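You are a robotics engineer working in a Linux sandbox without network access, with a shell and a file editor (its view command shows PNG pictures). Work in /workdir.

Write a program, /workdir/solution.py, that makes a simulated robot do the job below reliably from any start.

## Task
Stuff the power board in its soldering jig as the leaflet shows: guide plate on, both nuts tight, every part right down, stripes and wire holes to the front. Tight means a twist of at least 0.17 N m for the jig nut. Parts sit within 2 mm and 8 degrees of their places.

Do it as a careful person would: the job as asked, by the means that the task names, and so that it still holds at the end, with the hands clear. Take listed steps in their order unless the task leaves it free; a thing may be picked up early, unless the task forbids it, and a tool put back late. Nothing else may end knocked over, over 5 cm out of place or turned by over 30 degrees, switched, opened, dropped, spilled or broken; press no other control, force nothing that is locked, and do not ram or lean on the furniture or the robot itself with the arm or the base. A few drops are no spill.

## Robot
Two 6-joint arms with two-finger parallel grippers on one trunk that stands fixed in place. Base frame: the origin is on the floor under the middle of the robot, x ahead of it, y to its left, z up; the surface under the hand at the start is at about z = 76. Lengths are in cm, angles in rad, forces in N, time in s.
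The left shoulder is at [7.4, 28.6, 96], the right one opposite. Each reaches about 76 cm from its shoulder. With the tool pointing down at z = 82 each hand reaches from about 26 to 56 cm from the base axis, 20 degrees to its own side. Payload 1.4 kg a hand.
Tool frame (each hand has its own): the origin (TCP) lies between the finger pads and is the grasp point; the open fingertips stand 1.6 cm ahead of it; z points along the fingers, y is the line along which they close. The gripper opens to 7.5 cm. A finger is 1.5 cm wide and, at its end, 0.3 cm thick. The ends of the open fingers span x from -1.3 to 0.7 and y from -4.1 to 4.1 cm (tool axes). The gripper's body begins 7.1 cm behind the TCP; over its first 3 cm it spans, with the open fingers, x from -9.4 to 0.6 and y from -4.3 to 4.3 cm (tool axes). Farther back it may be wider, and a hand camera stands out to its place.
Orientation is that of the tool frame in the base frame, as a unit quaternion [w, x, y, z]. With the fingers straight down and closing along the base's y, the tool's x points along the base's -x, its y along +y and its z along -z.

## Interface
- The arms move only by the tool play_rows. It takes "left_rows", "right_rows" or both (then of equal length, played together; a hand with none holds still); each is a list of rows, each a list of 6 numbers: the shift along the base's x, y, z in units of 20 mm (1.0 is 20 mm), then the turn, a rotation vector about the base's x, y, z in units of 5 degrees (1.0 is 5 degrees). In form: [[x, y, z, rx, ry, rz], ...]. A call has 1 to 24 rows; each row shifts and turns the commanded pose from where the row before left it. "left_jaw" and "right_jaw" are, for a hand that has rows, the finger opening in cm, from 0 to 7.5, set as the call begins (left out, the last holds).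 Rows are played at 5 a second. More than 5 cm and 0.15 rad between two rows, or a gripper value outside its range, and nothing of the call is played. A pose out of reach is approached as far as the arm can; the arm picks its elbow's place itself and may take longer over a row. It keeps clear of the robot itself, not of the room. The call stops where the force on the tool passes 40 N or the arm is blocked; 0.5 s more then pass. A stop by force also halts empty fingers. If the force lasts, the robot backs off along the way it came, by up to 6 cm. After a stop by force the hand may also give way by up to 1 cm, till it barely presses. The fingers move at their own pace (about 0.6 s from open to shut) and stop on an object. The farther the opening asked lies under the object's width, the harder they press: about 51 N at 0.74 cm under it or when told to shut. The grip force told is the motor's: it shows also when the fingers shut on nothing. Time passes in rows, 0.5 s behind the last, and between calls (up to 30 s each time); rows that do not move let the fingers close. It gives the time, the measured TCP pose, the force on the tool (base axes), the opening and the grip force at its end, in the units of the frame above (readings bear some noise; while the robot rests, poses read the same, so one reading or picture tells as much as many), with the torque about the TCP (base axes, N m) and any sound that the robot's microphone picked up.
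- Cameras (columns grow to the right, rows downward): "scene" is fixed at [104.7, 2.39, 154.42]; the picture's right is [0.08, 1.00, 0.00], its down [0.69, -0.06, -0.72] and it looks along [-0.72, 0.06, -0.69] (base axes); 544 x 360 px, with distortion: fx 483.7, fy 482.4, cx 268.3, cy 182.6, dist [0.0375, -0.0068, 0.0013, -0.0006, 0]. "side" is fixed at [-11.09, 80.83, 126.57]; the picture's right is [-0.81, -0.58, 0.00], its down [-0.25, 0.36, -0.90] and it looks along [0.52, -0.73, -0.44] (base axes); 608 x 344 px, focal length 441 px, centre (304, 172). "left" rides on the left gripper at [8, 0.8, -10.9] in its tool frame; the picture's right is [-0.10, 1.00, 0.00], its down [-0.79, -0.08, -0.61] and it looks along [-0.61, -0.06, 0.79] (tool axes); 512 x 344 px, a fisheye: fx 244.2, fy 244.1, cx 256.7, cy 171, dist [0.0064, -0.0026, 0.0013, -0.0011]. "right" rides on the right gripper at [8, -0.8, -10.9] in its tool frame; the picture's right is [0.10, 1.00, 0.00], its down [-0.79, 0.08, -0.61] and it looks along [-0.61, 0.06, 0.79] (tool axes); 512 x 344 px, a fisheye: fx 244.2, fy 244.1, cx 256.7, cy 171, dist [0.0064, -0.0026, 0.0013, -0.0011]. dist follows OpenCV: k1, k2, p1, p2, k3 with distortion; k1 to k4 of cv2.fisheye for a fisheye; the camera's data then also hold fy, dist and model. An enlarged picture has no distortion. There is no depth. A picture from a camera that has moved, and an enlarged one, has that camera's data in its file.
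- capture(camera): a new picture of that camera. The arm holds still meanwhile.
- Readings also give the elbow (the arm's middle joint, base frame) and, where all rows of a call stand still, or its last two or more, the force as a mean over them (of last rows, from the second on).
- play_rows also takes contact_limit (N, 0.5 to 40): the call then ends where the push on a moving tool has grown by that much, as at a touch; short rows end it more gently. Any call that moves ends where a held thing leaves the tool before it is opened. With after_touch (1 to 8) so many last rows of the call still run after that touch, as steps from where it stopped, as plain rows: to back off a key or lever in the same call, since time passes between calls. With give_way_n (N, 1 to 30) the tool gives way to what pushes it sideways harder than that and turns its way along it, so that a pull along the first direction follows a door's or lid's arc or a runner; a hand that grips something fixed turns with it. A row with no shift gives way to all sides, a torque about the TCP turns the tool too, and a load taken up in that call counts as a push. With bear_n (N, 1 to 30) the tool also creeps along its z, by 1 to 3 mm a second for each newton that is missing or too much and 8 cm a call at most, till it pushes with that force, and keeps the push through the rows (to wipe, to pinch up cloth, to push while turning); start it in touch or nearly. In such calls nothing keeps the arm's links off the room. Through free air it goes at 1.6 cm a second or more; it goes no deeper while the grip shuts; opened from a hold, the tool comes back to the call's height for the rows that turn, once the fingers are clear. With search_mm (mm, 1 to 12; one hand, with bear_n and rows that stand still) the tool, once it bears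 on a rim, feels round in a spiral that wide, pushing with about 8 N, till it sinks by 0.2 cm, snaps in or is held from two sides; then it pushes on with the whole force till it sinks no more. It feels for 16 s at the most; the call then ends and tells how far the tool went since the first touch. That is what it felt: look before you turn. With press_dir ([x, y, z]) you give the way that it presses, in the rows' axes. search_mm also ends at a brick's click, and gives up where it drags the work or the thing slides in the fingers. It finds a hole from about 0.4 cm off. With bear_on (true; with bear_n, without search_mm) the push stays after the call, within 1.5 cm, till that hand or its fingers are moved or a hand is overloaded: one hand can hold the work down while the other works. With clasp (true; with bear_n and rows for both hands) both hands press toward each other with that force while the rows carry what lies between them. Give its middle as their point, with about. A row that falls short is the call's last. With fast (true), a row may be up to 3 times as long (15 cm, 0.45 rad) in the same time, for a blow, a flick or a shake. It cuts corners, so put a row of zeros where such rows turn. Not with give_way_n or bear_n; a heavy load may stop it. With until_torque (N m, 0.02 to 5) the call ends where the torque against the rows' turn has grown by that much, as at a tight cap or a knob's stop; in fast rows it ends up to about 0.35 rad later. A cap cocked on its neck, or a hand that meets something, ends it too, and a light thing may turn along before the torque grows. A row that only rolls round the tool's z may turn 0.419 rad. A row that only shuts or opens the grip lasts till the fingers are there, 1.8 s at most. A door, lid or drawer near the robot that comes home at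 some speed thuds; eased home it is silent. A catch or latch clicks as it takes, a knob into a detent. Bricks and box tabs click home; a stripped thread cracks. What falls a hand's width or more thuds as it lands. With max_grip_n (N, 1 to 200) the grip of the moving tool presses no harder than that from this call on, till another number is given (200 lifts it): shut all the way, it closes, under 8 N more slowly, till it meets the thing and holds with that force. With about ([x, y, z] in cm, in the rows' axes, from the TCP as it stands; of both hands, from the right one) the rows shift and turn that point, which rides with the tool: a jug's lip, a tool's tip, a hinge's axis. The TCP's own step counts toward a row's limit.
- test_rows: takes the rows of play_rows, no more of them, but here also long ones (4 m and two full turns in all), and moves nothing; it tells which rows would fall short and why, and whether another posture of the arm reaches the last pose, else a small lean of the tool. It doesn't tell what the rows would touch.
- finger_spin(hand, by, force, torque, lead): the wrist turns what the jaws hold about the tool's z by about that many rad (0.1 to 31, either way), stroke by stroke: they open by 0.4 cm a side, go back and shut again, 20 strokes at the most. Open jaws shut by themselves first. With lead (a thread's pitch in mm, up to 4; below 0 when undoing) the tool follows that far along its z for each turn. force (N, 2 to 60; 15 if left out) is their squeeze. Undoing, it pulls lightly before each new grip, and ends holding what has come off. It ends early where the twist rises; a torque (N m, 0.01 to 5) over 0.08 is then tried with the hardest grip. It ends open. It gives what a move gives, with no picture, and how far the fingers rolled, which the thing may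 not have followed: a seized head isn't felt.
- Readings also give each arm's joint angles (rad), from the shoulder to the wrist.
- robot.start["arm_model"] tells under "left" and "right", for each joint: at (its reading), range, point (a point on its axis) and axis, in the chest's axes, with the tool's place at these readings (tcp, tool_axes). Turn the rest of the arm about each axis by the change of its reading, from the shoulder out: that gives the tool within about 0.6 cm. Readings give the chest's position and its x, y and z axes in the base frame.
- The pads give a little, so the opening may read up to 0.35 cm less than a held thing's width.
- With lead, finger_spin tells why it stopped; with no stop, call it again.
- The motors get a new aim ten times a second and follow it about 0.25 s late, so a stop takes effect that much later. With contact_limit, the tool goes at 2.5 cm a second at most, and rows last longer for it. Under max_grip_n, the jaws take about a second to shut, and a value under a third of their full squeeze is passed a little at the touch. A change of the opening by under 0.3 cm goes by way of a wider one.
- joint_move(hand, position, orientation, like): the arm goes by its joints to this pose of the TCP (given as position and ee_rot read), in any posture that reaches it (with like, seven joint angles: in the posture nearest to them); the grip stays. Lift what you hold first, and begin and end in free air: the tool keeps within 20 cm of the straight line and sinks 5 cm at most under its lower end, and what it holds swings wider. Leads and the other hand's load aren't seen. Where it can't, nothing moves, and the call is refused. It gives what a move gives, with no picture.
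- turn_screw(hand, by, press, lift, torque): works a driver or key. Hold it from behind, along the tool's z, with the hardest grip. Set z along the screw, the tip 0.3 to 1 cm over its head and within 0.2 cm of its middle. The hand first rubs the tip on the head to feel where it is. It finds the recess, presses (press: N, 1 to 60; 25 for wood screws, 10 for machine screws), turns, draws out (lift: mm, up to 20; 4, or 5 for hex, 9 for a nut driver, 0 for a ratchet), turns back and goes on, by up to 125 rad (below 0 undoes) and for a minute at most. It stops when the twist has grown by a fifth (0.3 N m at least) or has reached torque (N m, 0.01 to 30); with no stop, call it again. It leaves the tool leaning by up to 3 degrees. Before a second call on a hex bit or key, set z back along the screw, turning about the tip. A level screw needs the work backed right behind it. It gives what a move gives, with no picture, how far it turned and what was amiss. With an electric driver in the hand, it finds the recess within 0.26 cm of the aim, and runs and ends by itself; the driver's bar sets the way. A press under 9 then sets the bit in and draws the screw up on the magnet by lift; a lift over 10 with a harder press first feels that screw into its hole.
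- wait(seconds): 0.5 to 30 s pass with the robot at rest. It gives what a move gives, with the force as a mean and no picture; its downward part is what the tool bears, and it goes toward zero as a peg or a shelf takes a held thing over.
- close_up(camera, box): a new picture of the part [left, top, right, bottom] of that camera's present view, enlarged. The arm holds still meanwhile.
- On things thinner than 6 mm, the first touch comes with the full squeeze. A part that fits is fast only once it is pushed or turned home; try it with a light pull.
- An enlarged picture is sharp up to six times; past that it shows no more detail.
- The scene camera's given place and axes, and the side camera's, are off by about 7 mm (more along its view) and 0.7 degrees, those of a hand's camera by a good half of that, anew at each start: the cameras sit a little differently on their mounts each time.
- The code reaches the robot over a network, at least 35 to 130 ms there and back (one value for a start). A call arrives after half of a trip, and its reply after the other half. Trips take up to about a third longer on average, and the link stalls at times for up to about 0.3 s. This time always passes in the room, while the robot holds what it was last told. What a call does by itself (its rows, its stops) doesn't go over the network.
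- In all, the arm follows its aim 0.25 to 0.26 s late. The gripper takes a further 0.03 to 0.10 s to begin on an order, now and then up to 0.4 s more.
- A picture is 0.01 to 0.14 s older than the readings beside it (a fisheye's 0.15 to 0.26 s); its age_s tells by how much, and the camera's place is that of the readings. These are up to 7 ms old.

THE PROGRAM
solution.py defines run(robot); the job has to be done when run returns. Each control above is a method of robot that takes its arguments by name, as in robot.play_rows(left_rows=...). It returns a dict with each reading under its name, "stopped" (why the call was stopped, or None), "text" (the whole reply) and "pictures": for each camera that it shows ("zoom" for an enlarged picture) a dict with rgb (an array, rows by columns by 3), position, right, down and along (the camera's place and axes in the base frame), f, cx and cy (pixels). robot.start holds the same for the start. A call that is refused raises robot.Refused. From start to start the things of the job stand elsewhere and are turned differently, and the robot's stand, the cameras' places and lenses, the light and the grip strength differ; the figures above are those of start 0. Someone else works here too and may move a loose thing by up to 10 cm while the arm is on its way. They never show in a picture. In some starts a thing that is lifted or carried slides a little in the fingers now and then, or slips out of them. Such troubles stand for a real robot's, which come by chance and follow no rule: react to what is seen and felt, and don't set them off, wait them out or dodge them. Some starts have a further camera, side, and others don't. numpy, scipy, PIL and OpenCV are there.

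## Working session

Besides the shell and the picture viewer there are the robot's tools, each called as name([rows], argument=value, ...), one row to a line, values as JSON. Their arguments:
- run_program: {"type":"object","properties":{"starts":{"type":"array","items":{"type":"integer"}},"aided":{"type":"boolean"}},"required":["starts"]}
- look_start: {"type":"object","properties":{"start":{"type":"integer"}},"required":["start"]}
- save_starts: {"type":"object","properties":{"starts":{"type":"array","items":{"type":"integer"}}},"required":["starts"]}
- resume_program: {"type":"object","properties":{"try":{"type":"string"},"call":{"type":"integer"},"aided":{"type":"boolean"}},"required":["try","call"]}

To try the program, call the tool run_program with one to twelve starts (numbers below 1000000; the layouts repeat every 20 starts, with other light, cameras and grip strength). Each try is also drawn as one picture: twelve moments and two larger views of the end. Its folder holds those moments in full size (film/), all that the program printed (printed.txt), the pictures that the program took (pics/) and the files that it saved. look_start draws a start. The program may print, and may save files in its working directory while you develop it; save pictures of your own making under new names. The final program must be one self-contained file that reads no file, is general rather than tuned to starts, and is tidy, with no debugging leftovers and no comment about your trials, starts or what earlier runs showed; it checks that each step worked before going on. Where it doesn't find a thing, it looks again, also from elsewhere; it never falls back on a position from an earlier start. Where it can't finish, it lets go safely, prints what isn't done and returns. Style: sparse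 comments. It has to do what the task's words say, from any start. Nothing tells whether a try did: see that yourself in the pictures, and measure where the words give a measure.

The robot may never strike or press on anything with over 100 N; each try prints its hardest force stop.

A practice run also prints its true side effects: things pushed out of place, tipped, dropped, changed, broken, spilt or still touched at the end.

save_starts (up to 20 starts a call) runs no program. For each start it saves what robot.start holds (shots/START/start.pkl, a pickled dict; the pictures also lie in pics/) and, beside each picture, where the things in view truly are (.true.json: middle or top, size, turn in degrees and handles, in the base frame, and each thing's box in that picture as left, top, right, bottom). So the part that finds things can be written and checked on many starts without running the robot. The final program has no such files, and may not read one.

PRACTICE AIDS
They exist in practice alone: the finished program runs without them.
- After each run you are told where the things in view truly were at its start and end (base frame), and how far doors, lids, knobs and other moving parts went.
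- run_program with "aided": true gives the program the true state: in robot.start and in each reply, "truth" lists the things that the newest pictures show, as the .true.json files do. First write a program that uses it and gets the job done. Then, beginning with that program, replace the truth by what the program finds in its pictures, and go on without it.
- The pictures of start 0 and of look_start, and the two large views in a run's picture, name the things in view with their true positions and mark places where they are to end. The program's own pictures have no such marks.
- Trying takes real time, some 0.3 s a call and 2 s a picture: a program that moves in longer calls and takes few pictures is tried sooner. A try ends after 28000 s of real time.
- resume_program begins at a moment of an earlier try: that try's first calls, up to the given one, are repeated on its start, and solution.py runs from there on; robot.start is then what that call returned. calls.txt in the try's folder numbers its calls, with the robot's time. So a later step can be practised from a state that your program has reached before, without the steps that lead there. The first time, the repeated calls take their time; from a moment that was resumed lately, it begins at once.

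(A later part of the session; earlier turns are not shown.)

```bash
cd /workdir && ls && wc -l src/*.py harness.py build.py && cat src/a_geom.py src/a_look.py
```

```text
B009.pkl
D009.pkl
J009.pkl
R009.pkl
T_board.pkl
T_boardB.pkl
T_jig.pkl
T_plate.pkl
T_plateB.pkl
a1.py
a10.py
a11.py
a12.py
a13.py
a14.py
a15.py
a16.py
a17.py
a2.py
a3.py
a4.py
a5.py
a6.py
a7.py
a8.py
a9.py
an1.py
an2.py
an3.py
an4.py
b1.py
b2.py
b3.py
b4.py
b5.py
b6.py
build.py
c1.py
c2.py
c3.py
c4.py
c5.py
c6.py
c7.py
c8.py
cl.py
corr.pkl
dev.py
e1.py
e10.py
e11.py
e12.py
e2.py
e3.py
e4.py
e5.py
e6.py
e7.py
e8.py
e9.py
err3.pkl
fing.pkl
harness.py
jigviews.pkl
kin.py
m1.py
m2.py
m3.py
m4.py
m5.py
m6.py
mont.py
ov.py
pics
reach.py
reach2.py
reg.pkl
runs
s1.py
s2.py
shots
solution.py
src
src_v1
src_v2
start0
v
vis0.py
x1.py
x2.py
  122 src/a_geom.py
  251 src/a_look.py
  127 src/b_view.py
  284 src/c_arm.py
  357 src/d_job.py
   89 harness.py
    7 build.py
 1237 total
import itertools

import cv2
import numpy as np
from numpy.linalg import inv, norm
from scipy.spatial.transform import Rotation

DOWN = np.diag([-1.0, 1.0, -1.0])


def rot(vector):
    return cv2.Rodrigues(np.array(vector, float))[0]


def rotvec(R):
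    return Rotation.from_matrix(R).as_rotvec()


def rx(degrees):
    return rot([np.radians(degrees), 0, 0])


def ry(degrees):
    return rot([0, np.radians(degrees), 0])


def rz(degrees):
    return rot([0, 0, np.radians(degrees)])


def pose(p=(0, 0, 0), R=np.eye(3)):
    T = np.eye(4)
    T[:3, :3], T[:3, 3] = R, p
    return T


def nudge(v):
    return pose(v[:3], rot(v[3:]))


def gap(A, B):
    """Shift and turn that take pose A to pose B, in A's axes."""
    D = inv(A) @ B
    return np.r_[D[:3, 3], rotvec(D[:3, :3])]


def apply(T, X):
    return np.asarray(X, float) @ T[:3, :3].T + T[:3, 3]


def yaw_of(T):
    return np.degrees(np.arctan2(T[1, 0] - T[0, 1], T[0, 0] + T[1, 1]))


def tilt_of(T):
    return np.degrees(np.arccos(np.clip(T[2, 2], -1, 1)))


def wrap(degrees, period=360):
    return (degrees + period / 2) % period - period / 2


# An edge model has a row for each point: place, tangent, and the sign of the step in brightness toward the
# tangent's right as seen from the camera (0 if unknown). Outlines run so that their right is outward.
# A sign of size COLOUR stands for a step in how much a pixel has of the thing's colour.
COLOUR = 2


def signed(edges, sign):
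    return np.c_[edges[:, :6], np.full(len(edges), sign)]


def line(a, b, n, sign=0):
    a, b = np.array(a, float), np.array(b, float)
    t = (np.arange(n)[:, None] + 1) / (n + 1)
    return np.c_[a + (b - a) * t, np.tile(np.r_[(b - a) / norm(b - a), sign], (n, 1))]


def corners(x, y, w, h, z):
    return np.array([(x + i * w / 2, y + j * h / 2, z) for i, j in ((-1, -1), (1, -1), (1, 1), (-1, 1))])


def outline(x, y, w, h, z, sign=0, step=0.3):
    c = corners(x, y, w, h, z)
    return np.vstack([line(c[i - 1], c[i], max(2, int(norm(c[i] - c[i - 1]) / step)), sign) for i in range(4)])


def ring(x, y, r, z, sign=0, n=24):
    a = np.arange(n) * 2 * np.pi / n
    return np.c_[x + r * np.cos(a), y + r * np.sin(a), z + 0 * a, -np.sin(a), np.cos(a), 0 * a, sign + 0 * a]


def facing(edges, eye):
    """Which points of a level outline belong to a wall that the eye sees from outside."""
    return ((eye[:2] - edges[:, :2]) * np.c_[edges[:, 4], -edges[:, 3]]).sum(1) > 0


def lowered(edges, depth):
    return edges - np.outer(np.broadcast_to(depth, len(edges)), [0, 0, 1, 0, 0, 0, 0])


def moved(T, edges):
    return np.c_[apply(T, edges[:, :3]), edges[:, 3:6] @ T[:3, :3].T, edges[:, 6]]


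def prism(eye, w, h, top, foot, round_=False, x=0.0, y=0.0, step=0.15):
    """Silhouette of an upright block or cylinder, and the edges inside it."""
    if round_:
        rim = ring(x, y, w / 2, top, n=int(np.pi * w / step))
        d = eye[:2] - (x, y)
        half = np.arccos(min(w / 2 / norm(d), 1))
        posts = [(x + w / 2 * np.cos(a), y + w / 2 * np.sin(a)) for a in np.arctan2(d[1], d[0]) + np.array([-half, half])]
        sides = [line((*posts[0], top), (*posts[0], foot), 10), line((*posts[1], foot), (*posts[1], top), 10)]
    else:
        rim = outline(x, y, w, h, top, step=step)
        c = corners(x, y, w, h, top)
        seen = [eye[0] < x - w / 2, eye[1] < y - h / 2, eye[0] > x + w / 2, eye[1] > y + h / 2]
        down = np.array([0, 0, foot - top])
        sides = [line(*((c[i], c[i] + down) if seen[(i + 1) % 4] else (c[i] + down, c[i])), 10)
                 for i in range(4) if seen[i] != seen[(i + 1) % 4]]
    near = facing(rim, eye)
    return np.vstack([lowered(rim, near * (top - foot))] + sides), rim[near]


# Colours relative to the fingers' grey: red against green, yellow against blue, brightness.
PALETTE = [("grey", (-0.05, -0.07, 0.19)), ("grey", (-0.03, -0.05, 0.28)), ("grey", (-0.04, -0.03, 0.08)),
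           ("black", (0.0, 0.0, -0.03)), ("black", (0.0, 0.05, -0.15)), ("black", (0.15, 0.05, -0.1)),
           ("bench", (-0.27, 0.0, 0.06)), ("bench", (-0.2, 0.05, -0.05)),
           ("green", (-0.55, 0.0, 0.15)), ("green", (-0.9, 0.05, 0.1)), ("green", (-0.3, -0.02, 0.22)),
           ("green", (-0.55, 0.2, 0.05)),
           ("khaki", (0.03, 0.25, 0.22)), ("khaki", (0.04, 0.3, 0.12)),
           ("brown", (0.3, 0.2, 0.05)), ("brown", (0.38, 0.3, -0.05)), ("brown", (0.2, 0.12, 0.08)),
           ("pink", (0.18, 0.05, 0.23)), ("pink", (0.25, 0.12, 0.18)),
           ("red", (1.05, 0.55, 0.1)), ("orange", (0.75, 0.73, 0.15)),
           ("yellow", (0.24, 0.75, 0.17)),
           ("blue", (-0.25, -0.65, 0.1)), ("blue", (-0.05, -0.35, 0.03))]

# The inner edge, tip and outer edge of a finger in tool axes, y measured from its pad.
FINGER = [((-2.29, 0.01, -0.43), (-0.55, 0, 1.6), 10), ((-0.55, 0, 1.6), (0.45, 0, 1.6), 6),
          ((0.48, 0.02, 1.67), (0.55, 0.17, 1.67), 3), ((0.6, 0.305, 1.42), (0.58, 0.84, -1.48), 10)]
FINGER_HULLS = [[(0.65, 0.3, 1.67), (0.5, 0, 1.67), (-0.55, 0, 1.6), (-2.3, 0, -0.4), (0.8, 0.75, -1.5), (0.8, 0, -1.5)],
                [(-2.3, 0, -0.4), (0.8, 0.75, -1.5), (0.8, 0, -1.5), (1.1, 2.6, -5), (1.1, 2.6, -7), (1.1, 0, -7), (-7, 0.2, -6)]]
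GRIPPER_BODY = [(x, y, z) for x in (-9, 1.0) for y in (-5.5, 5.5) for z in (-6.9, -9)]
TIP = 1.6


def finger_edges(opening):
    left = [line(*[np.multiply(p, (1, -1, 1)) - (0, opening / 2, 0) for p in (b, a)], n, 1) for a, b, n in FINGER]
    right = [line(*[np.add(p, (0, opening / 2, 0)) for p in (a, b)], n, 1) for a, b, n in FINGER]
    return np.vstack(left + right) * [1, 1, 1, 1, 1, 1, -1]


def inside(x, y, cx, cy, w, h):
    return (abs(x - cx) < w / 2) & (abs(y - cy) < h / 2)


# The kit. Each thing's axes: x along its length, -y to its front, z up.

WINDOWS = {
    "two-way terminal": [(-7.2, -5.1)],
    "three-way terminal": [(-2.4, -5.1), (2.4, -5.1), (7.2, -5.1)],
    "relay": [(-8.0, -2.2), (-4.4, -2.2), (4.4, -2.2), (8.0, -2.2)],
    "small capacitor": [(4.4, 1.0), (7.8, 1.0)],
    "film capacitor": [(-8.0, 0.6), (-4.2, 0.6)],
    "ring choke": [(-2.0, 4.8)],
    "transformer": [(-7.2, 4.0)],
    "large capacitor": [(3.0, 4.5), (7.4, 4.5)],
}
SIZES = {"two-way terminal": (1.8, 1.4, 2.1), "three-way terminal": (2.4, 1.4, 2.1), "relay": (2.0, 1.6, 2.1),
         "small capacitor": (1.6, 1.6, 2.5), "film capacitor": (2.6, 1.2, 2.2), "ring choke": (2.8, 1.6, 3.3),
         "transformer": (4.2, 3.5, 3.1), "large capacitor": (2.5, 2.5, 3.5), "nut": (2.4, 2.4, 0.8)}
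ROUND = ("small capacitor", "large capacitor")
STUDS = [(-11.4, 0.0), (11.4, 1.8)]
SINK = (0.0, 1.2, 3.4, 1.4)
HANDLE = (0.0, -2.0, 3.0, 1.4)


class Large:
    cell, extent, levels, enough = 0.3, 15.5, (0,), 0.2
    solids = []

    @classmethod
    def image(cls, view):
        return view.contrast(*cls.colours)


class Plate(Large):
    name = "guide plate"
    doubt = 2
    colours = ("khaki",)
    openings = [(x, y, SIZES[k][0] + 0.08, SIZES[k][1] + 0.08, k in ROUND) for k in WINDOWS for x, y in WINDOWS[k]]
    openings.append((0.0, 1.2, 3.78, 1.78, False))
    rims = np.vstack([ring(x, y, w / 2, 0, 1) if round_ else outline(x, y, w, h, 0, 1) for x, y, w, h, round_ in openings])
    rim = outline(0, 0, 24.4, 13.4, 0, -1, 0.6)
    solids = [np.vstack([corners(*HANDLE, 0), corners(*HANDLE, 2.2)])]

    @classmethod
    def edges(cls, eye):
        return np.vstack([cls.rims, lowered(cls.rim, 0.4 * facing(cls.rim, eye))])

    @classmethod
    def border(cls, eye):
        return np.vstack([signed(cls.rims[::2], COLOUR), signed(cls.rim, -COLOUR), signed(cls.rim, -COLOUR)])

    @classmethod
    def stencil(cls, x, y):
        holes = np.any([inside(x, y, *o[:4]) for o in cls.openings], axis=0)
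        return 2.0 * (inside(x, y, 0, 0, 24.4, 13.4) & ~holes) - inside(x, y, 0, 0, 25.4, 14.4)


class Board(Large):
    name = "board"
    doubt = 2
    colours = ("green",)
    legs = {"two-way terminal": [(-0.4, 0), (0.4, 0)], "three-way terminal": [(-0.75, 0), (0, 0), (0.75, 0)],
            "relay": corners(0, 0, 1.2, 0.8, 0)[:, :2], "small capacitor": [(0, -0.375), (0, 0.375)],
            "film capacitor": [(-1, 0), (1, 0)], "ring choke": corners(0, 0, 1.8, 0.8, 0)[:, :2],
            "transformer": corners(0, 0, 2.0, 2.5, 0)[:, :2], "large capacitor": [(0, -0.5), (0, 0.5)]}
    pads = np.vstack([ring(x + i, y + j, 0.23, 0, -1, 6) for k, pins in legs.items() for x, y in WINDOWS[k] for i, j in pins])
    rim = outline(0, 0, 20, 13, 0)
    solids = [np.vstack([corners(*SINK, 0), corners(*SINK, 2.6)])]

    @classmethod
    def edges(cls, eye):
        return np.vstack([cls.pads, lowered(cls.rim, 0.16 * facing(cls.rim, eye))])

    @classmethod
    def border(cls, eye):
        return signed(cls.rim, -COLOUR)

    @staticmethod
    def stencil(x, y):
        return 2.0 * (inside(x, y, 0, 0, 20, 13) & ~inside(x, y, *SINK)) - inside(x, y, 0, 0, 22, 15)


class Jig(Large):
    name = "jig"
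    doubt = 5
    colours = ("brown",)
    rim = outline(0, 0, 24.96, 14.96, 0)
    label = np.vstack([outline(0, -7.15, 6, 0.5, 0, -1, 0.2), line((3, -7.3, 0), (3, -7, 0), 14, -1),
                       line((-3, -7, 0), (-3, -7.3, 0), 14, -1)])

    @classmethod
    def edges(cls, eye):
        return np.vstack([signed(cls.rim[~facing(cls.rim, eye + (0, -2, 0))], -COLOUR), cls.label])

    @classmethod
    def border(cls, eye):
        foot = lowered(cls.rim, 1.7 * facing(cls.rim, eye))
        return np.vstack([signed(foot[::2], -COLOUR), signed(cls.label[-28:], COLOUR)])

    @staticmethod
    def stencil(x, y):
        frame = inside(x, y, 0, 0, 25, 15) & ~inside(x, y, 0, 0, 19.4, 12.4) & ~inside(x, y, 0, -7.15, 6, 0.6)
        return 2.0 * frame - (inside(x, y, 0, 0, 27, 17) & ~inside(x, y, 0, 0, 16, 9))


class Foam(Large):
    name = "foam"
    doubt = 5
    colours = ("pink",)
    rim = outline(0, 0, 25.6, 21.45, 0, 0, 0.4)

    @classmethod
    def edges(cls, eye):
        return cls.rim

    @classmethod
    def border(cls, eye):
        return signed(cls.rim, -COLOUR)

    @staticmethod
    def stencil(x, y):
        return 2.0 * inside(x, y, 0, 0, 25.6, 21.45) - inside(x, y, 0, 0, 28.6, 24.4)


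class Block:
    """A small thing. Its origin is the middle of its top."""
    cell, enough, round_, depth, period = 0.1, 0.55, False, 0.55, 180

    def __init__(self, name, *colours):
        self.name, self.colours = name, colours
        self.size = self.length, self.width, self.height = SIZES[name]
        self.extent = np.hypot(self.length, self.width) / 2 + 0.5
        self.levels = (0, -self.height)
        top = ring(0, 0, self.length / 2, 0, n=12)[:, :3] if self.round_ else corners(0, 0, self.length, self.width, 0)
        self.solid = np.vstack([top, top - (0, 0, self.height)])

    def image(self, view):
        return view.contrast(*self.colours)

    def stencil(self, x, y):
        return 2.0 * inside(x, y, 0, 0, self.length, self.width) - inside(x, y, 0, 0, self.length + 0.8, self.width + 0.8)

    def border(self, eye):
        return signed(prism(eye, self.length, self.width, 0, -self.height, self.round_)[0], -COLOUR)

    def edges(self, eye):
        return np.vstack(prism(eye, self.length - 0.04, self.width - 0.04, -0.01, 0.01 - self.height))


class Choke(Block):
    depth, enough = 1.3, 0.4

    def __init__(self, *args):
        super().__init__(*args)
        self.levels = (-0.7, -1.6)

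    def stencil(self, x, y):
        return 2.0 * inside(x, y, 0, 0, 2.2, 1.0) - inside(x, y, 0, 0, 3.2, 2.0)

    def border(self, eye):
        return self.edges(eye)

    def edges(self, eye):
        base = signed(prism(eye, self.length, self.width - 0.04, -2.33, 0.01 - self.height)[0], 1)
        toward = (eye - base[:, :3]) / norm(eye - base[:, :3], axis=1, keepdims=True)
        passing = base[:, None, :3] + toward[:, None] * np.arange(0, 4, 0.2)[:, None] + (0, 0, 1.41)
        base = base[(np.hypot(norm(passing[..., ::2], axis=2) - 0.8, passing[..., 1]) > 0.65).all(1)]
        a = np.radians(np.arange(-20, 201, 8))
        out, along = np.c_[np.cos(a), 0 * a, np.sin(a)], np.c_[-np.sin(a), 0 * a, np.cos(a)]
        core = 0.8 * out - (0, 0, 1.41)
        side = np.cross(along, eye - core)
        side *= np.sign((side * out).sum(1, keepdims=True)) / norm(side, axis=1, keepdims=True)
        return np.vstack([base, np.c_[core + 0.49 * side, np.cross(eye - core, side), np.full(len(a), -COLOUR)]])


class Can(Block):
    """An upright capacitor with a bright top in a dark rim, and a stripe down its front."""
    round_, period, enough = True, 360, 0.3

    def __init__(self, name, disc, stripe, *colours):
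        super().__init__(name, *colours)
        self.disc, self.stripe, self.levels = disc, stripe, (0,)

    def image(self, view):
        brightness = np.log(view.smooth[..., 0] + 10)
        bright = np.clip(5 * (brightness - cv2.GaussianBlur(brightness, (0, 0), 5)), -1, 1)
        return np.where(view.where("grey", "blue", "black"), bright, 0)

    def stencil(self, x, y):
        r = np.hypot(x, y)
        return 1.0 * (abs(r - self.disc + 0.2) < 0.15) - (abs(r - (self.disc + self.length / 2) / 2) < 0.09)

    def border(self, eye):
        disc = ring(0, 0, self.disc, 0, -1, 40)
        return disc[(disc[:, 1] > 0) | (abs(disc[:, 0]) > self.stripe + 0.05)]

    def edges(self, eye):
        r = self.length / 2
        rim = ring(0, 0, r - 0.02, -0.05, 1, 40)
        x, y = self.stripe, -np.sqrt(r ** 2 - self.stripe ** 2)
        stripe = [line((-x, y, -0.3), (-x, y, -self.height), 12, -1), line((x, y, -self.height), (x, y, -0.3), 12, -1),
                  line((-x, y, -self.height), (x, y, -self.height), 6, -1)]
        return np.vstack([self.border(eye), rim[~facing(rim, eye)]] + stripe * int(eye[1] < -abs(eye[0]) / 2))


class Knurled(Block):
    round_, depth, period = True, 0.25, None

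    def stencil(self, x, y):
        r = np.hypot(x, y)
        return 2.0 * (r < 1.2) - (r < 1.6)

    def edges(self, eye):
        return np.vstack([prism(eye, 2.44, 2.44, -0.05, -0.8, True, step=0.3)[0], ring(0, 0, 0.32, 0, 1, 36)])


NUT = Knurled("nut", "yellow", "khaki")
PARTS = [Block("two-way terminal", "grey"), Block("three-way terminal", "green", "bench"), Block("relay", "orange", "red"),
         Can("small capacitor", 0.595, 0.305, "blue"), Block("film capacitor", "yellow"),
         Choke("ring choke", "orange", "yellow", "red"), Block("transformer", "blue"), Can("large capacitor", 1.05, 0.48, "black")]
```

```bash
cd /workdir && cat src/b_view.py src/c_arm.py
```

```text
class View:
    """An undistorted picture from a hand's camera. Poses given to it map a thing's axes to the camera's."""

    def __init__(self, picture):
        self.rgb = picture["rgb"]
        self.f = picture["f"]
        self.centre = np.array([picture["cx"], picture["cy"]])
        self.size = np.array(self.rgb.shape[1::-1])
        self.smooth = cv2.GaussianBlur(self.rgb.astype(np.float32), (0, 0), 0.7)
        self.hidden = np.zeros(self.rgb.shape[:2], np.uint8)

    def project(self, T, X):
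        Y = apply(T, X)
        return Y[..., :2] / np.maximum(Y[..., 2:], 0.5) * self.f + self.centre

    def on_plane(self, T, pixels, z):
        back = inv(T)
        pixels = np.asarray(pixels, float)
        rays = np.concatenate([(pixels - self.centre) / self.f, np.ones(pixels.shape[:-1] + (1,))], -1) @ back[:3, :3].T
        return back[:3, 3] + rays * (z - back[2, 3]) / rays[..., 2:]

    def hide(self, T, X, margin=3):
        hull = cv2.convexHull(np.clip(self.project(T, X), -5000, 5000).astype(np.int32))
        cv2.fillConvexPoly(self.hidden, hull, 1)
        cv2.polylines(self.hidden, [hull], True, 1, 2 * margin)

    def shows(self, u, margin=3):
        inside = ((u > margin) & (u < self.size - 1 - margin)).all(-1)
        i = np.clip(np.rint(u), 0, self.size - 1).astype(int)
        return inside & (self.hidden[i[..., 1], i[..., 0]] == 0)

    def sample(self, u, image=None):
        u = np.asarray(u, np.float32)
        flat = u.reshape(-1, 2)
        flat = np.resize(flat, (len(flat) // 1024 + 1, 1024, 2))
        image = self.smooth if image is None else image
        out = cv2.remap(image, flat, None, cv2.INTER_LINEAR, borderMode=cv2.BORDER_REPLICATE)
        return out.reshape((-1,) + image.shape[2:])[:u.size // 2].reshape(u.shape[:-1] + image.shape[2:])

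    def normals(self, T, edges):
        u = self.project(T, edges[:, :3])
        t = self.project(T, edges[:, :3] + 0.01 * edges[:, 3:6]) - u
        t /= norm(t, axis=1, keepdims=True) + 1e-9
        return u, np.c_[-t[:, 1], t[:, 0]]

    def find_edges(self, T, edges, reach, colour=None, least=2.0):
        """For each model point, the strongest step in the picture along its normal."""
        u, n = self.normals(T, edges)
        s = np.arange(-reach - 1, reach + 1.01, 0.5)
        t = np.c_[n[:, 1], -n[:, 0]]
        spots = u[:, None, None] + n[:, None, None] * s[:, None, None] + t[:, None, None] * np.array([-1.5, 0, 1.5])[:, None]
        profile = self.sample(spots).mean(2)
        if colour is not None:
            profile = np.where(np.abs(edges[:, 6:, None]) == COLOUR, self.sample(spots, colour).mean(2)[..., None], profile)
        step = profile[:, 2:] - profile[:, :-2]
        power = norm(step, axis=2) * (step.sum(2) * edges[:, 6:] >= 0)
        s = s[1:-1]
        k = np.arange(len(u))
        i = np.argmax((power * np.exp(-0.5 * (s / reach) ** 2))[:, 1:-1], axis=1) + 1
        for _ in range(2):
            i = np.clip(i + (power[k, i + 1] > power[k, i]) - (power[k, i - 1] > power[k, i]), 1, len(s) - 2)
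        a, b, c = power[k, i - 1], power[k, i], power[k, i + 1]
        d = s[i] + 0.5 * np.clip(0.5 * (a - c) / np.minimum(a - 2 * b + c, -1e-6), -1, 1)
        seen = self.shows(u)
        found = u + n * d[:, None]
        return found, n, seen, seen & (b > least) & self.shows(found)

    def fit(self, T, model, spread, reaches=(6, 3, 1.5), colour=None, least=2.0, prior=None):
        """Moves T till the model's edges lie on the picture's. Returns it with the share of points that agree."""
        prior = T if prior is None else prior
        weight = 1 / np.maximum(np.asarray(spread, float), 1e-6)
        for reach in reaches:
            edges = model(inv(T)[:3, 3]) if callable(model) else model
            found, n, seen, good = self.find_edges(T, edges, reach, colour, least)
            X, found, n = edges[good, :3], found[good], n[good]
            for _ in range(4):
                Y = apply(T, X)
                miss = ((Y[:, :2] / Y[:, 2:] * self.f + self.centre - found) * n).sum(1)
                g = np.c_[n, -(n * Y[:, :2]).sum(1) / Y[:, 2]] * self.f / Y[:, 2:] @ T[:3, :3]
                J = np.c_[g, np.cross(X, g)]
                w = 1 / (1 + (miss / max(0.5, reach / 3)) ** 2) / max(0.7, reach / 3) ** 2
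                H = J.T @ (J * w[:, None]) + np.diag(weight ** 2)
                T = T @ nudge(-np.linalg.solve(H, J.T @ (w * miss) + weight ** 2 * gap(prior, T)))
        self.covariance = inv(H)
        self.points = int((np.abs(miss) < 1).sum())
        return T, self.points / max(seen.sum(), 12)

    def balance(self, grey):
        """Sorts the pixels by colour, given how the grey of the fingers looks."""
        self.grey = grey
        c = self.smooth / (grey / grey.mean()).astype(np.float32)
        self.redness = np.maximum(c[..., 0] - c[..., 1], 0)
        total = c.sum(2) + 10
        self.tint = np.dstack([3 * (c[..., 0] - c[..., 1]) / total,
                               3 * ((c[..., 0] + c[..., 1]) / 2 - c[..., 2]) / total,
                               0.2 * np.log(total / (grey.sum() + 10), dtype=np.float32)])
        tints = np.array([t for _, t in PALETTE], np.float32)
        self.labels = np.argmax(self.tint @ tints.T - (tints ** 2).sum(1) / 2, axis=2)

    def where(self, *colours):
        return np.isin([name for name, _ in PALETTE], colours)[self.labels] & (self.hidden == 0)

    def contrast(self, *colours):
        """+1 on these colours, -1 on others, 0 where the view is hidden."""
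        return cv2.GaussianBlur(2 * self.where(*colours).astype(np.float32) - (self.hidden == 0), (0, 0), 1.0)

    def scan(self, thing, centre, radius, yaws):
        """Level poses at the centre's height where the view is like a thing's stencil of +1 and -1, the best first."""
        n, m = int(radius / thing.cell), int(thing.extent / thing.cell)
        grid = np.stack(np.meshgrid(*[np.arange(-n - m, n + m + 1) * thing.cell] * 2), -1)
        X, image, layers = np.dstack([grid, 0 * grid[..., 0]]) + centre, thing.image(self), []
        for level in thing.levels:
            u = self.project(self.world, X + (0, 0, level))
            layers.append(self.sample(u, image) * (self.shows(u) & (apply(self.world, X)[..., 2] > 1)))
        top, scores = cv2.GaussianBlur(np.min(layers, 0).astype(np.float32), (0, 0), 3 * thing.cell), []
        for yaw in yaws:
            local = grid[n:-n, n:-n] @ rz(yaw)[:2, :2]
            form = thing.stencil(local[..., 0], local[..., 1]).astype(np.float32)
            form /= 2 * np.where(form > 0, (form > 0).sum(), (form < 0).sum())
            scores.append(cv2.matchTemplate(top, form, cv2.TM_CCORR))
        best = np.max(scores, 0)
        peaks = np.argwhere((best > thing.enough) & (best == cv2.dilate(best, np.ones((15, 15)))))
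        self.scores = sorted(best[tuple(peaks.T)])[::-1]
        return [pose(X[j + m, i + m], rz(yaws[np.argmax([s[j, i] for s in scores])]))
                for j, i in sorted(peaks, key=lambda p: -best[tuple(p)])]


class Trouble(Exception):
    pass


class Chain:
    """An arm's kinematics."""
    JOINTS = [0, 1, 3, 4, 5, 6]

    def __init__(self, model, chest):
        self.at = np.array(model["at"])[self.JOINTS]
        self.limits = np.array(model["range"])[self.JOINTS]
        self.points = apply(chest, np.array(model["point"])[self.JOINTS])
        self.axes = np.array(model["axis"])[self.JOINTS] @ chest[:3, :3].T
        self.axes /= norm(self.axes, axis=1, keepdims=True)
        self.tool = chest @ pose(model["tcp"], rot(rotvec(np.array(model["tool_axes"]).T)))

    def forward(self, q):
        T, axes, points = np.eye(4), [], []
        for axis, point, angle in zip(self.axes, self.points, q - self.at):
            axes.append(T[:3, :3] @ axis)
            points.append(apply(T, point))
            R = rot(axis * angle)
            T = T @ pose(point - R @ point, R)
        T = T @ self.tool
        return T, np.c_[np.cross(axes, T[:3, 3] - np.array(points)), axes].T

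    def solve(self, goal, q):
        """Joint angles for a pose, or None where it is out of comfortable reach."""
        for _ in range(25):
            T, J = self.forward(q)
            miss = np.r_[goal[:3, 3] - T[:3, 3], rotvec(goal[:3, :3] @ T[:3, :3].T)]
            if norm(miss) < 1e-4:
                return q
            step = np.linalg.lstsq(J, miss, rcond=None)[0]
            q = q + step * min(1, 0.4 / np.abs(step).max())
        return None

    def easy(self, q, margin=0.0):
        if q is None:
            return False
        T, _ = self.forward(np.r_[q[:3], self.at[3:]])
        wrist = apply(T @ inv(self.tool), self.points[3])
        shoulder = apply(self.forward(np.r_[q[0], self.at[1:]])[0] @ inv(self.tool), self.points[1])
        span = norm(self.points[2] - self.points[1]) + norm(self.points[3] - self.points[2])
        within = (q > self.limits[:, 0] + 0.05 + margin) & (q < self.limits[:, 1] - 0.05 - margin)
        return within.all() and norm(wrist - shoulder) < span * (0.985 - 0.1 * margin)


class Arm:
    """Moves one arm against its joints' friction and keeps track of where its tool truly is."""
    PLAY = np.array([3.0, 2.2, 2.5, 3.0, 2.8, 2.5]) * 1e-3
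    BAND = np.array([10, 29, 19, 16, 16, 16]) * 1e-3
    SCATTER = np.array([1.0, 2.5, 2.5, 1.8, 1.8, 1.8]) * 1e-3
    STIFFNESS = np.array([80, 80, 80, 10, 10, 10]) * 100.0
    # Spread of the errors in the readings: passing and lasting ones of the joints, of the stand, of the tool.
    ERRORS = np.r_[[0.0025] * 6, [0.04] * 6, 2, 2, 1, 0.012, 0.012, 0.06, [0.2] * 3, [0.008] * 3]
    HUB = pose((45, 0, 80))
    WIDE, MIDDLE, NEAR = [76, 0, 436, 300], [116, 0, 396, 250], [156, 30, 356, 230]

    def __init__(self, robot, side):
        self.robot, self.side = robot, side
        self.way = 1 if side == "left" else -1
        start = robot.start
        chest = pose(start["chest position"], rot(rotvec(np.array(start["chest axes"]).T)))
        self.chain = Chain(start["arm_model"][side], chest)
        self.q = np.array(start[side + "_joint angles"])[Chain.JOINTS]
        self.errors, self.doubt = np.zeros(24), np.diag(self.ERRORS ** 2)
        J = self.chain.forward(self.q)[1][:3]
        self.doubt[6:12, 6:12] = inv(inv(self.doubt[6:12, 6:12]) + J.T @ J / 0.6 ** 2)
        self.take(start)
        self.command = self.q.copy()
        self.band = self.BAND.copy()
        self.variance = np.array([np.diag([0.01, 0.15 * band]) ** 2 for band in self.band])
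        camera = start["pictures"][side]
        axes = rot(rotvec(np.c_[camera["right"], camera["down"], camera["along"]]))
        self.eye = inv(pose(camera["position"], axes)) @ self.tool
        self.grey = None

    def take(self, reply):
        """Notes a reading. The links follow the motors only once the gears' play is taken up."""
        self.reply = reply
        motors = np.array(reply[self.side + "_joint angles"])[Chain.JOINTS]
        before, self.q = self.q, np.clip(self.q, motors - self.PLAY, motors + self.PLAY)
        kept = np.r_[np.exp(-norm(self.q - before) / 0.6 - 0.04 * (self.q != before)), np.ones(18)]
        self.errors = self.errors * kept
        self.doubt = self.doubt * np.outer(kept, kept) + np.diag((1 - kept ** 2) * self.ERRORS ** 2)
        self.tool = self.place(self.errors)
        self.opening = reply[self.side + "_grip_width"]
        self.squeeze = reply[self.side + "_finger_force"]

    def stand(self, errors):
        return self.HUB @ nudge(errors[12:18]) @ inv(self.HUB)

    def place(self, errors):
        return self.stand(errors) @ self.chain.forward(self.q + errors[:6] + errors[6:12])[0] @ nudge(errors[18:])

    def jacobian(self, q, point):
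        T, J = self.chain.forward(q + self.errors[6:12])
        turn = rot(self.errors[15:18])
        return np.r_[turn @ (J[:3] + np.cross(J[3:].T, T[:3, :3] @ point).T), turn @ J[3:]]

    def joints(self, T, near):
        offset = self.errors[:6] + self.errors[6:12]
        q = self.chain.solve(inv(self.stand(self.errors)) @ T @ inv(nudge(self.errors[18:])), near + offset)
        return None if q is None else q - offset

    def reaches(self, T, margin=0.05):
        return self.chain.easy(self.joints(T, self.chain.at), margin)

    def observe(self, view, seen, known, unknown=(0, 0, 0, 0, 0, 0)):
        """A Kalman filter for the errors, fed with a thing as seen in a view and its known place."""
        def miss(errors):
            return gap(seen, self.eye @ inv(self.place(errors)) @ known)

        noise = view.covariance + np.diag(np.add(unknown, [0.01] * 3 + [0.0004] * 3) ** 2)
        errors = self.errors
        for attempt in range(3):
            e = miss(errors)
            H = np.array([miss(errors + d) - e for d in np.eye(24) * 1e-5]).T / 1e-5
            if attempt == 0:
                surprise = e @ np.linalg.solve(H @ self.doubt @ H.T + noise, e)
                self.doubt[:6, :6] += np.eye(6) * 0.0007 ** 2 * max(surprise - 10, 0)
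            S = H @ self.doubt @ H.T + noise
            gain = self.doubt @ H.T @ inv(S)
            errors = self.errors + gain @ (H @ (errors - self.errors) - e)
        self.doubt = self.doubt - gain @ S @ gain.T
        self.errors, self.doubt = errors, (self.doubt + self.doubt.T) / 2
        self.tool = self.place(errors)
        view.world = self.eye @ inv(self.tool)

    # Motion

    def play(self, commands, jaw=None, free=True, **options):
        rows, T = [], self.chain.forward(self.command)[0]
        for command in commands:
            N = self.chain.forward(command)[0]
            shift, turn = N[:3, 3] - T[:3, 3], rotvec(N[:3, :3] @ T[:3, :3].T)
            parts = int(max(norm(shift) / 4.8, norm(turn) / 0.145) / (3 if options.get("fast") else 1)) + 1
            rows += [list(np.r_[shift / 2, np.degrees(turn) / 5] / parts)] * parts
            T = N
        if jaw is not None:
            options[self.side + "_jaw"] = float(np.clip(jaw, 0, 7.5))
        before = self.q
        for chunk in np.array_split(rows, (len(rows) - 1) // 24 + 1):
            self.take(self.robot.play_rows(**{self.side + "_rows": chunk.tolist()}, **options))
            if self.reply["stopped"]:
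                self.forget_slack()
                return False
        self.command = np.array(commands[-1])
        self.variance[:, 0, 0] += (norm(self.q - before) * 0.01) ** 2 + 1e-6
        if free:
            self.learn_slack(self.q - before)
        return True

    def learn_slack(self, travel):
        """A Kalman filter for the middle and the width of each joint's dead band."""
        slack = self.command - self.q
        way = np.sign(slack)
        ran = travel * way > 0.003
        H = np.c_[np.ones(6), way]
        PH = np.einsum("jab,jb->ja", self.variance, H)
        gain = PH * (ran / ((PH * H).sum(1) + (2.2 * self.SCATTER) ** 2 + (0.012 * travel) ** 2))[:, None]
        middle, width = gain.T * (slack - way * self.band)
        self.variance -= gain[:, :, None] * PH[:, None]
        self.variance[:, 1, 1] += (0.01 * self.BAND) ** 2
        self.band = np.clip(self.band + width, 0.6 * self.BAND, 1.6 * self.BAND)
        self.command = self.q + np.clip(slack - middle, -2 * self.band, 2 * self.band)

    def forget_slack(self):
        self.command = self.q.copy()
        self.variance[:, 0, 0] += self.band ** 2

    def route(self, goals, step):
        """Joint angles along straight lines through the goals."""
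        path, T = [self.q], self.tool
        for goal in goals:
            turn = rotvec(goal[:3, :3] @ T[:3, :3].T)
            n = int(max(norm(goal[:3, 3] - T[:3, 3]) / step, norm(turn) / min(0.13, 0.1 * step))) + 1
            for t in np.arange(1, n + 1) / n:
                q = self.joints(pose(T[:3, 3] + t * (goal[:3, 3] - T[:3, 3]), rot(turn * t) @ T[:3, :3]), path[-1])
                if not self.chain.easy(q, -0.04):
                    raise Trouble("a pose is out of the %s arm's reach" % self.side)
                path.append(q)
            T = goal

    def follow(self, path, rest=1, **options):
        """Leads each joint by its dead band, on the side to which it is going."""
        slack, commands = self.command - self.q, []
        anchor = path[0].copy()
        for q in path[1:]:
            going = np.abs(q - anchor) > 0.002
            slack = np.where(going, np.sign(q - anchor) * self.band, np.clip(slack, -self.band, self.band))
            anchor = np.where(going, q, anchor)
            commands.append(q + slack)
        return self.play(commands + commands[-1:] * rest, **options)

    def go(self, *goals, step=2.5, **options):
        return self.follow(self.route(goals, step), **options)

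    def miss(self, goal, point):
        T = self.tool
        return np.r_[apply(goal, point) - apply(T, point), np.degrees(rotvec(goal[:3, :3] @ T[:3, :3].T))]

    def settle(self, goal, within, point=(0, 0, 0), tries=8):
        """Nudges as few joints as will do, till a point of the tool is within these cm and degrees of the goal."""
        within = np.array(within, float)
        for _ in range(tries):
            miss = self.miss(goal, point)
            if (np.abs(miss) < within).all():
                return True
            J = self.jacobian(self.q, point)
            J = np.r_[J[:3], np.degrees(J[3:])] / within[:, None]
            best, change = np.inf, None
            for used in itertools.product((False, True), repeat=6):
                A = J * used
                d = np.linalg.solve(A.T @ A + np.eye(6) * 400, A.T @ (miss / within))
                cost = norm(A @ d - miss / within) ** 2 + norm(A * self.SCATTER) ** 2 + 400 * norm(d) ** 2
                if any(used) and cost < best:
                    best, change = cost, d
            way, slack = np.sign(change), self.command - self.q
            lead = np.where(way != 0, way * np.maximum(self.band, way * slack), 0.5 * slack)
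            self.play([self.q + change + lead] * 2)
        return (np.abs(self.miss(goal, point)) < within).all()

    def bear(self, local, steps, point=(0, 0, 0), free=False, **options):
        """Takes a held thing through steps of (pose, force, rows). The joints' springs give the force at a point of it."""
        path = [self.q]
        for T, force, rows in steps:
            q = self.joints(T @ inv(local), path[-1])
            if q is None:
                raise Trouble("a pose is out of the %s arm's reach" % self.side)
            load = self.jacobian(q, apply(local, point))[:3].T @ (rz(yaw_of(T)) @ force)
            path += list(np.linspace(path[-1], q + load / self.STIFFNESS, rows + 1)[1:])
        return self.follow(np.array(path), free=free, **options)

    def feel(self, **options):
        self.take(self.robot.play_rows(**{self.side + "_rows": [[0] * 6] * 3}, **options))
        self.forget_slack()

    def grip(self, opening, rows=3, **options):
        self.play([self.command] * rows, jaw=opening, free=False, **options)
        self.variance[:, 0, 0] += 0.003 ** 2

    # Sight

    def look(self, box=WIDE):
        view = View(self.robot.close_up(camera=self.side, box=list(box))["pictures"]["zoom"])
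        view.world = self.eye @ inv(self.tool)
        if self.grey is not None:
            for way, hull in itertools.product((-1, 1), FINGER_HULLS):
                view.hide(self.eye, (np.array(hull) + (0, self.opening / 2, 0)) * (1, way, 1))
            view.hide(self.eye, GRIPPER_BODY)
            view.balance(self.grey * self.finger_colour(view).mean() / self.grey.mean())
        return view

    def learn_camera(self):
        """Finds the camera's true place on the hand, and its colour cast, from the look of the fingers."""
        self.grey = None
        view = self.look([166, 90, 346, 270])
        edges = finger_edges(self.opening)
        brightness = np.log(view.smooth.max(2) + 10)
        best = (-np.inf, None)
        for depth in np.arange(-1.6, 1.7, 0.4):
            T = pose((0, 0, depth)) @ self.eye
            u, n = view.normals(T, edges)
            span = np.arange(-50, 51, 2)
            shifts = np.stack(np.meshgrid(span, span), -1).reshape(-1, 1, 2)
            steps = view.sample(shifts + u - 3 * n, brightness) - view.sample(shifts + u + 3 * n, brightness)
            score = np.clip(steps, -0.3, 0.3).mean(1)
            if score.max() > best[0]:
                best = (score.max(), pose(np.r_[shifts[score.argmax(), 0] * 14.5 / view.f, 0]) @ T)
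        eye, share = view.fit(best[1], edges, (0.5, 0.5, 0.5, 0.001, 0.001, 0.003), (5, 3, 2, 1.5), least=4)
        if share < 0.8:
            return False
        self.eye = eye
        self.grey = self.finger_colour(view)
        return True

    def finger_colour(self, view):
        spots = [(0.8, way * (self.opening / 2 + y), z) for way in (-1, 1) for y in (0.6, 0.8, 1.0) for z in (-2.8, -3.2, -3.6)]
        return np.median(view.sample(view.project(self.eye, spots)), axis=0)
```

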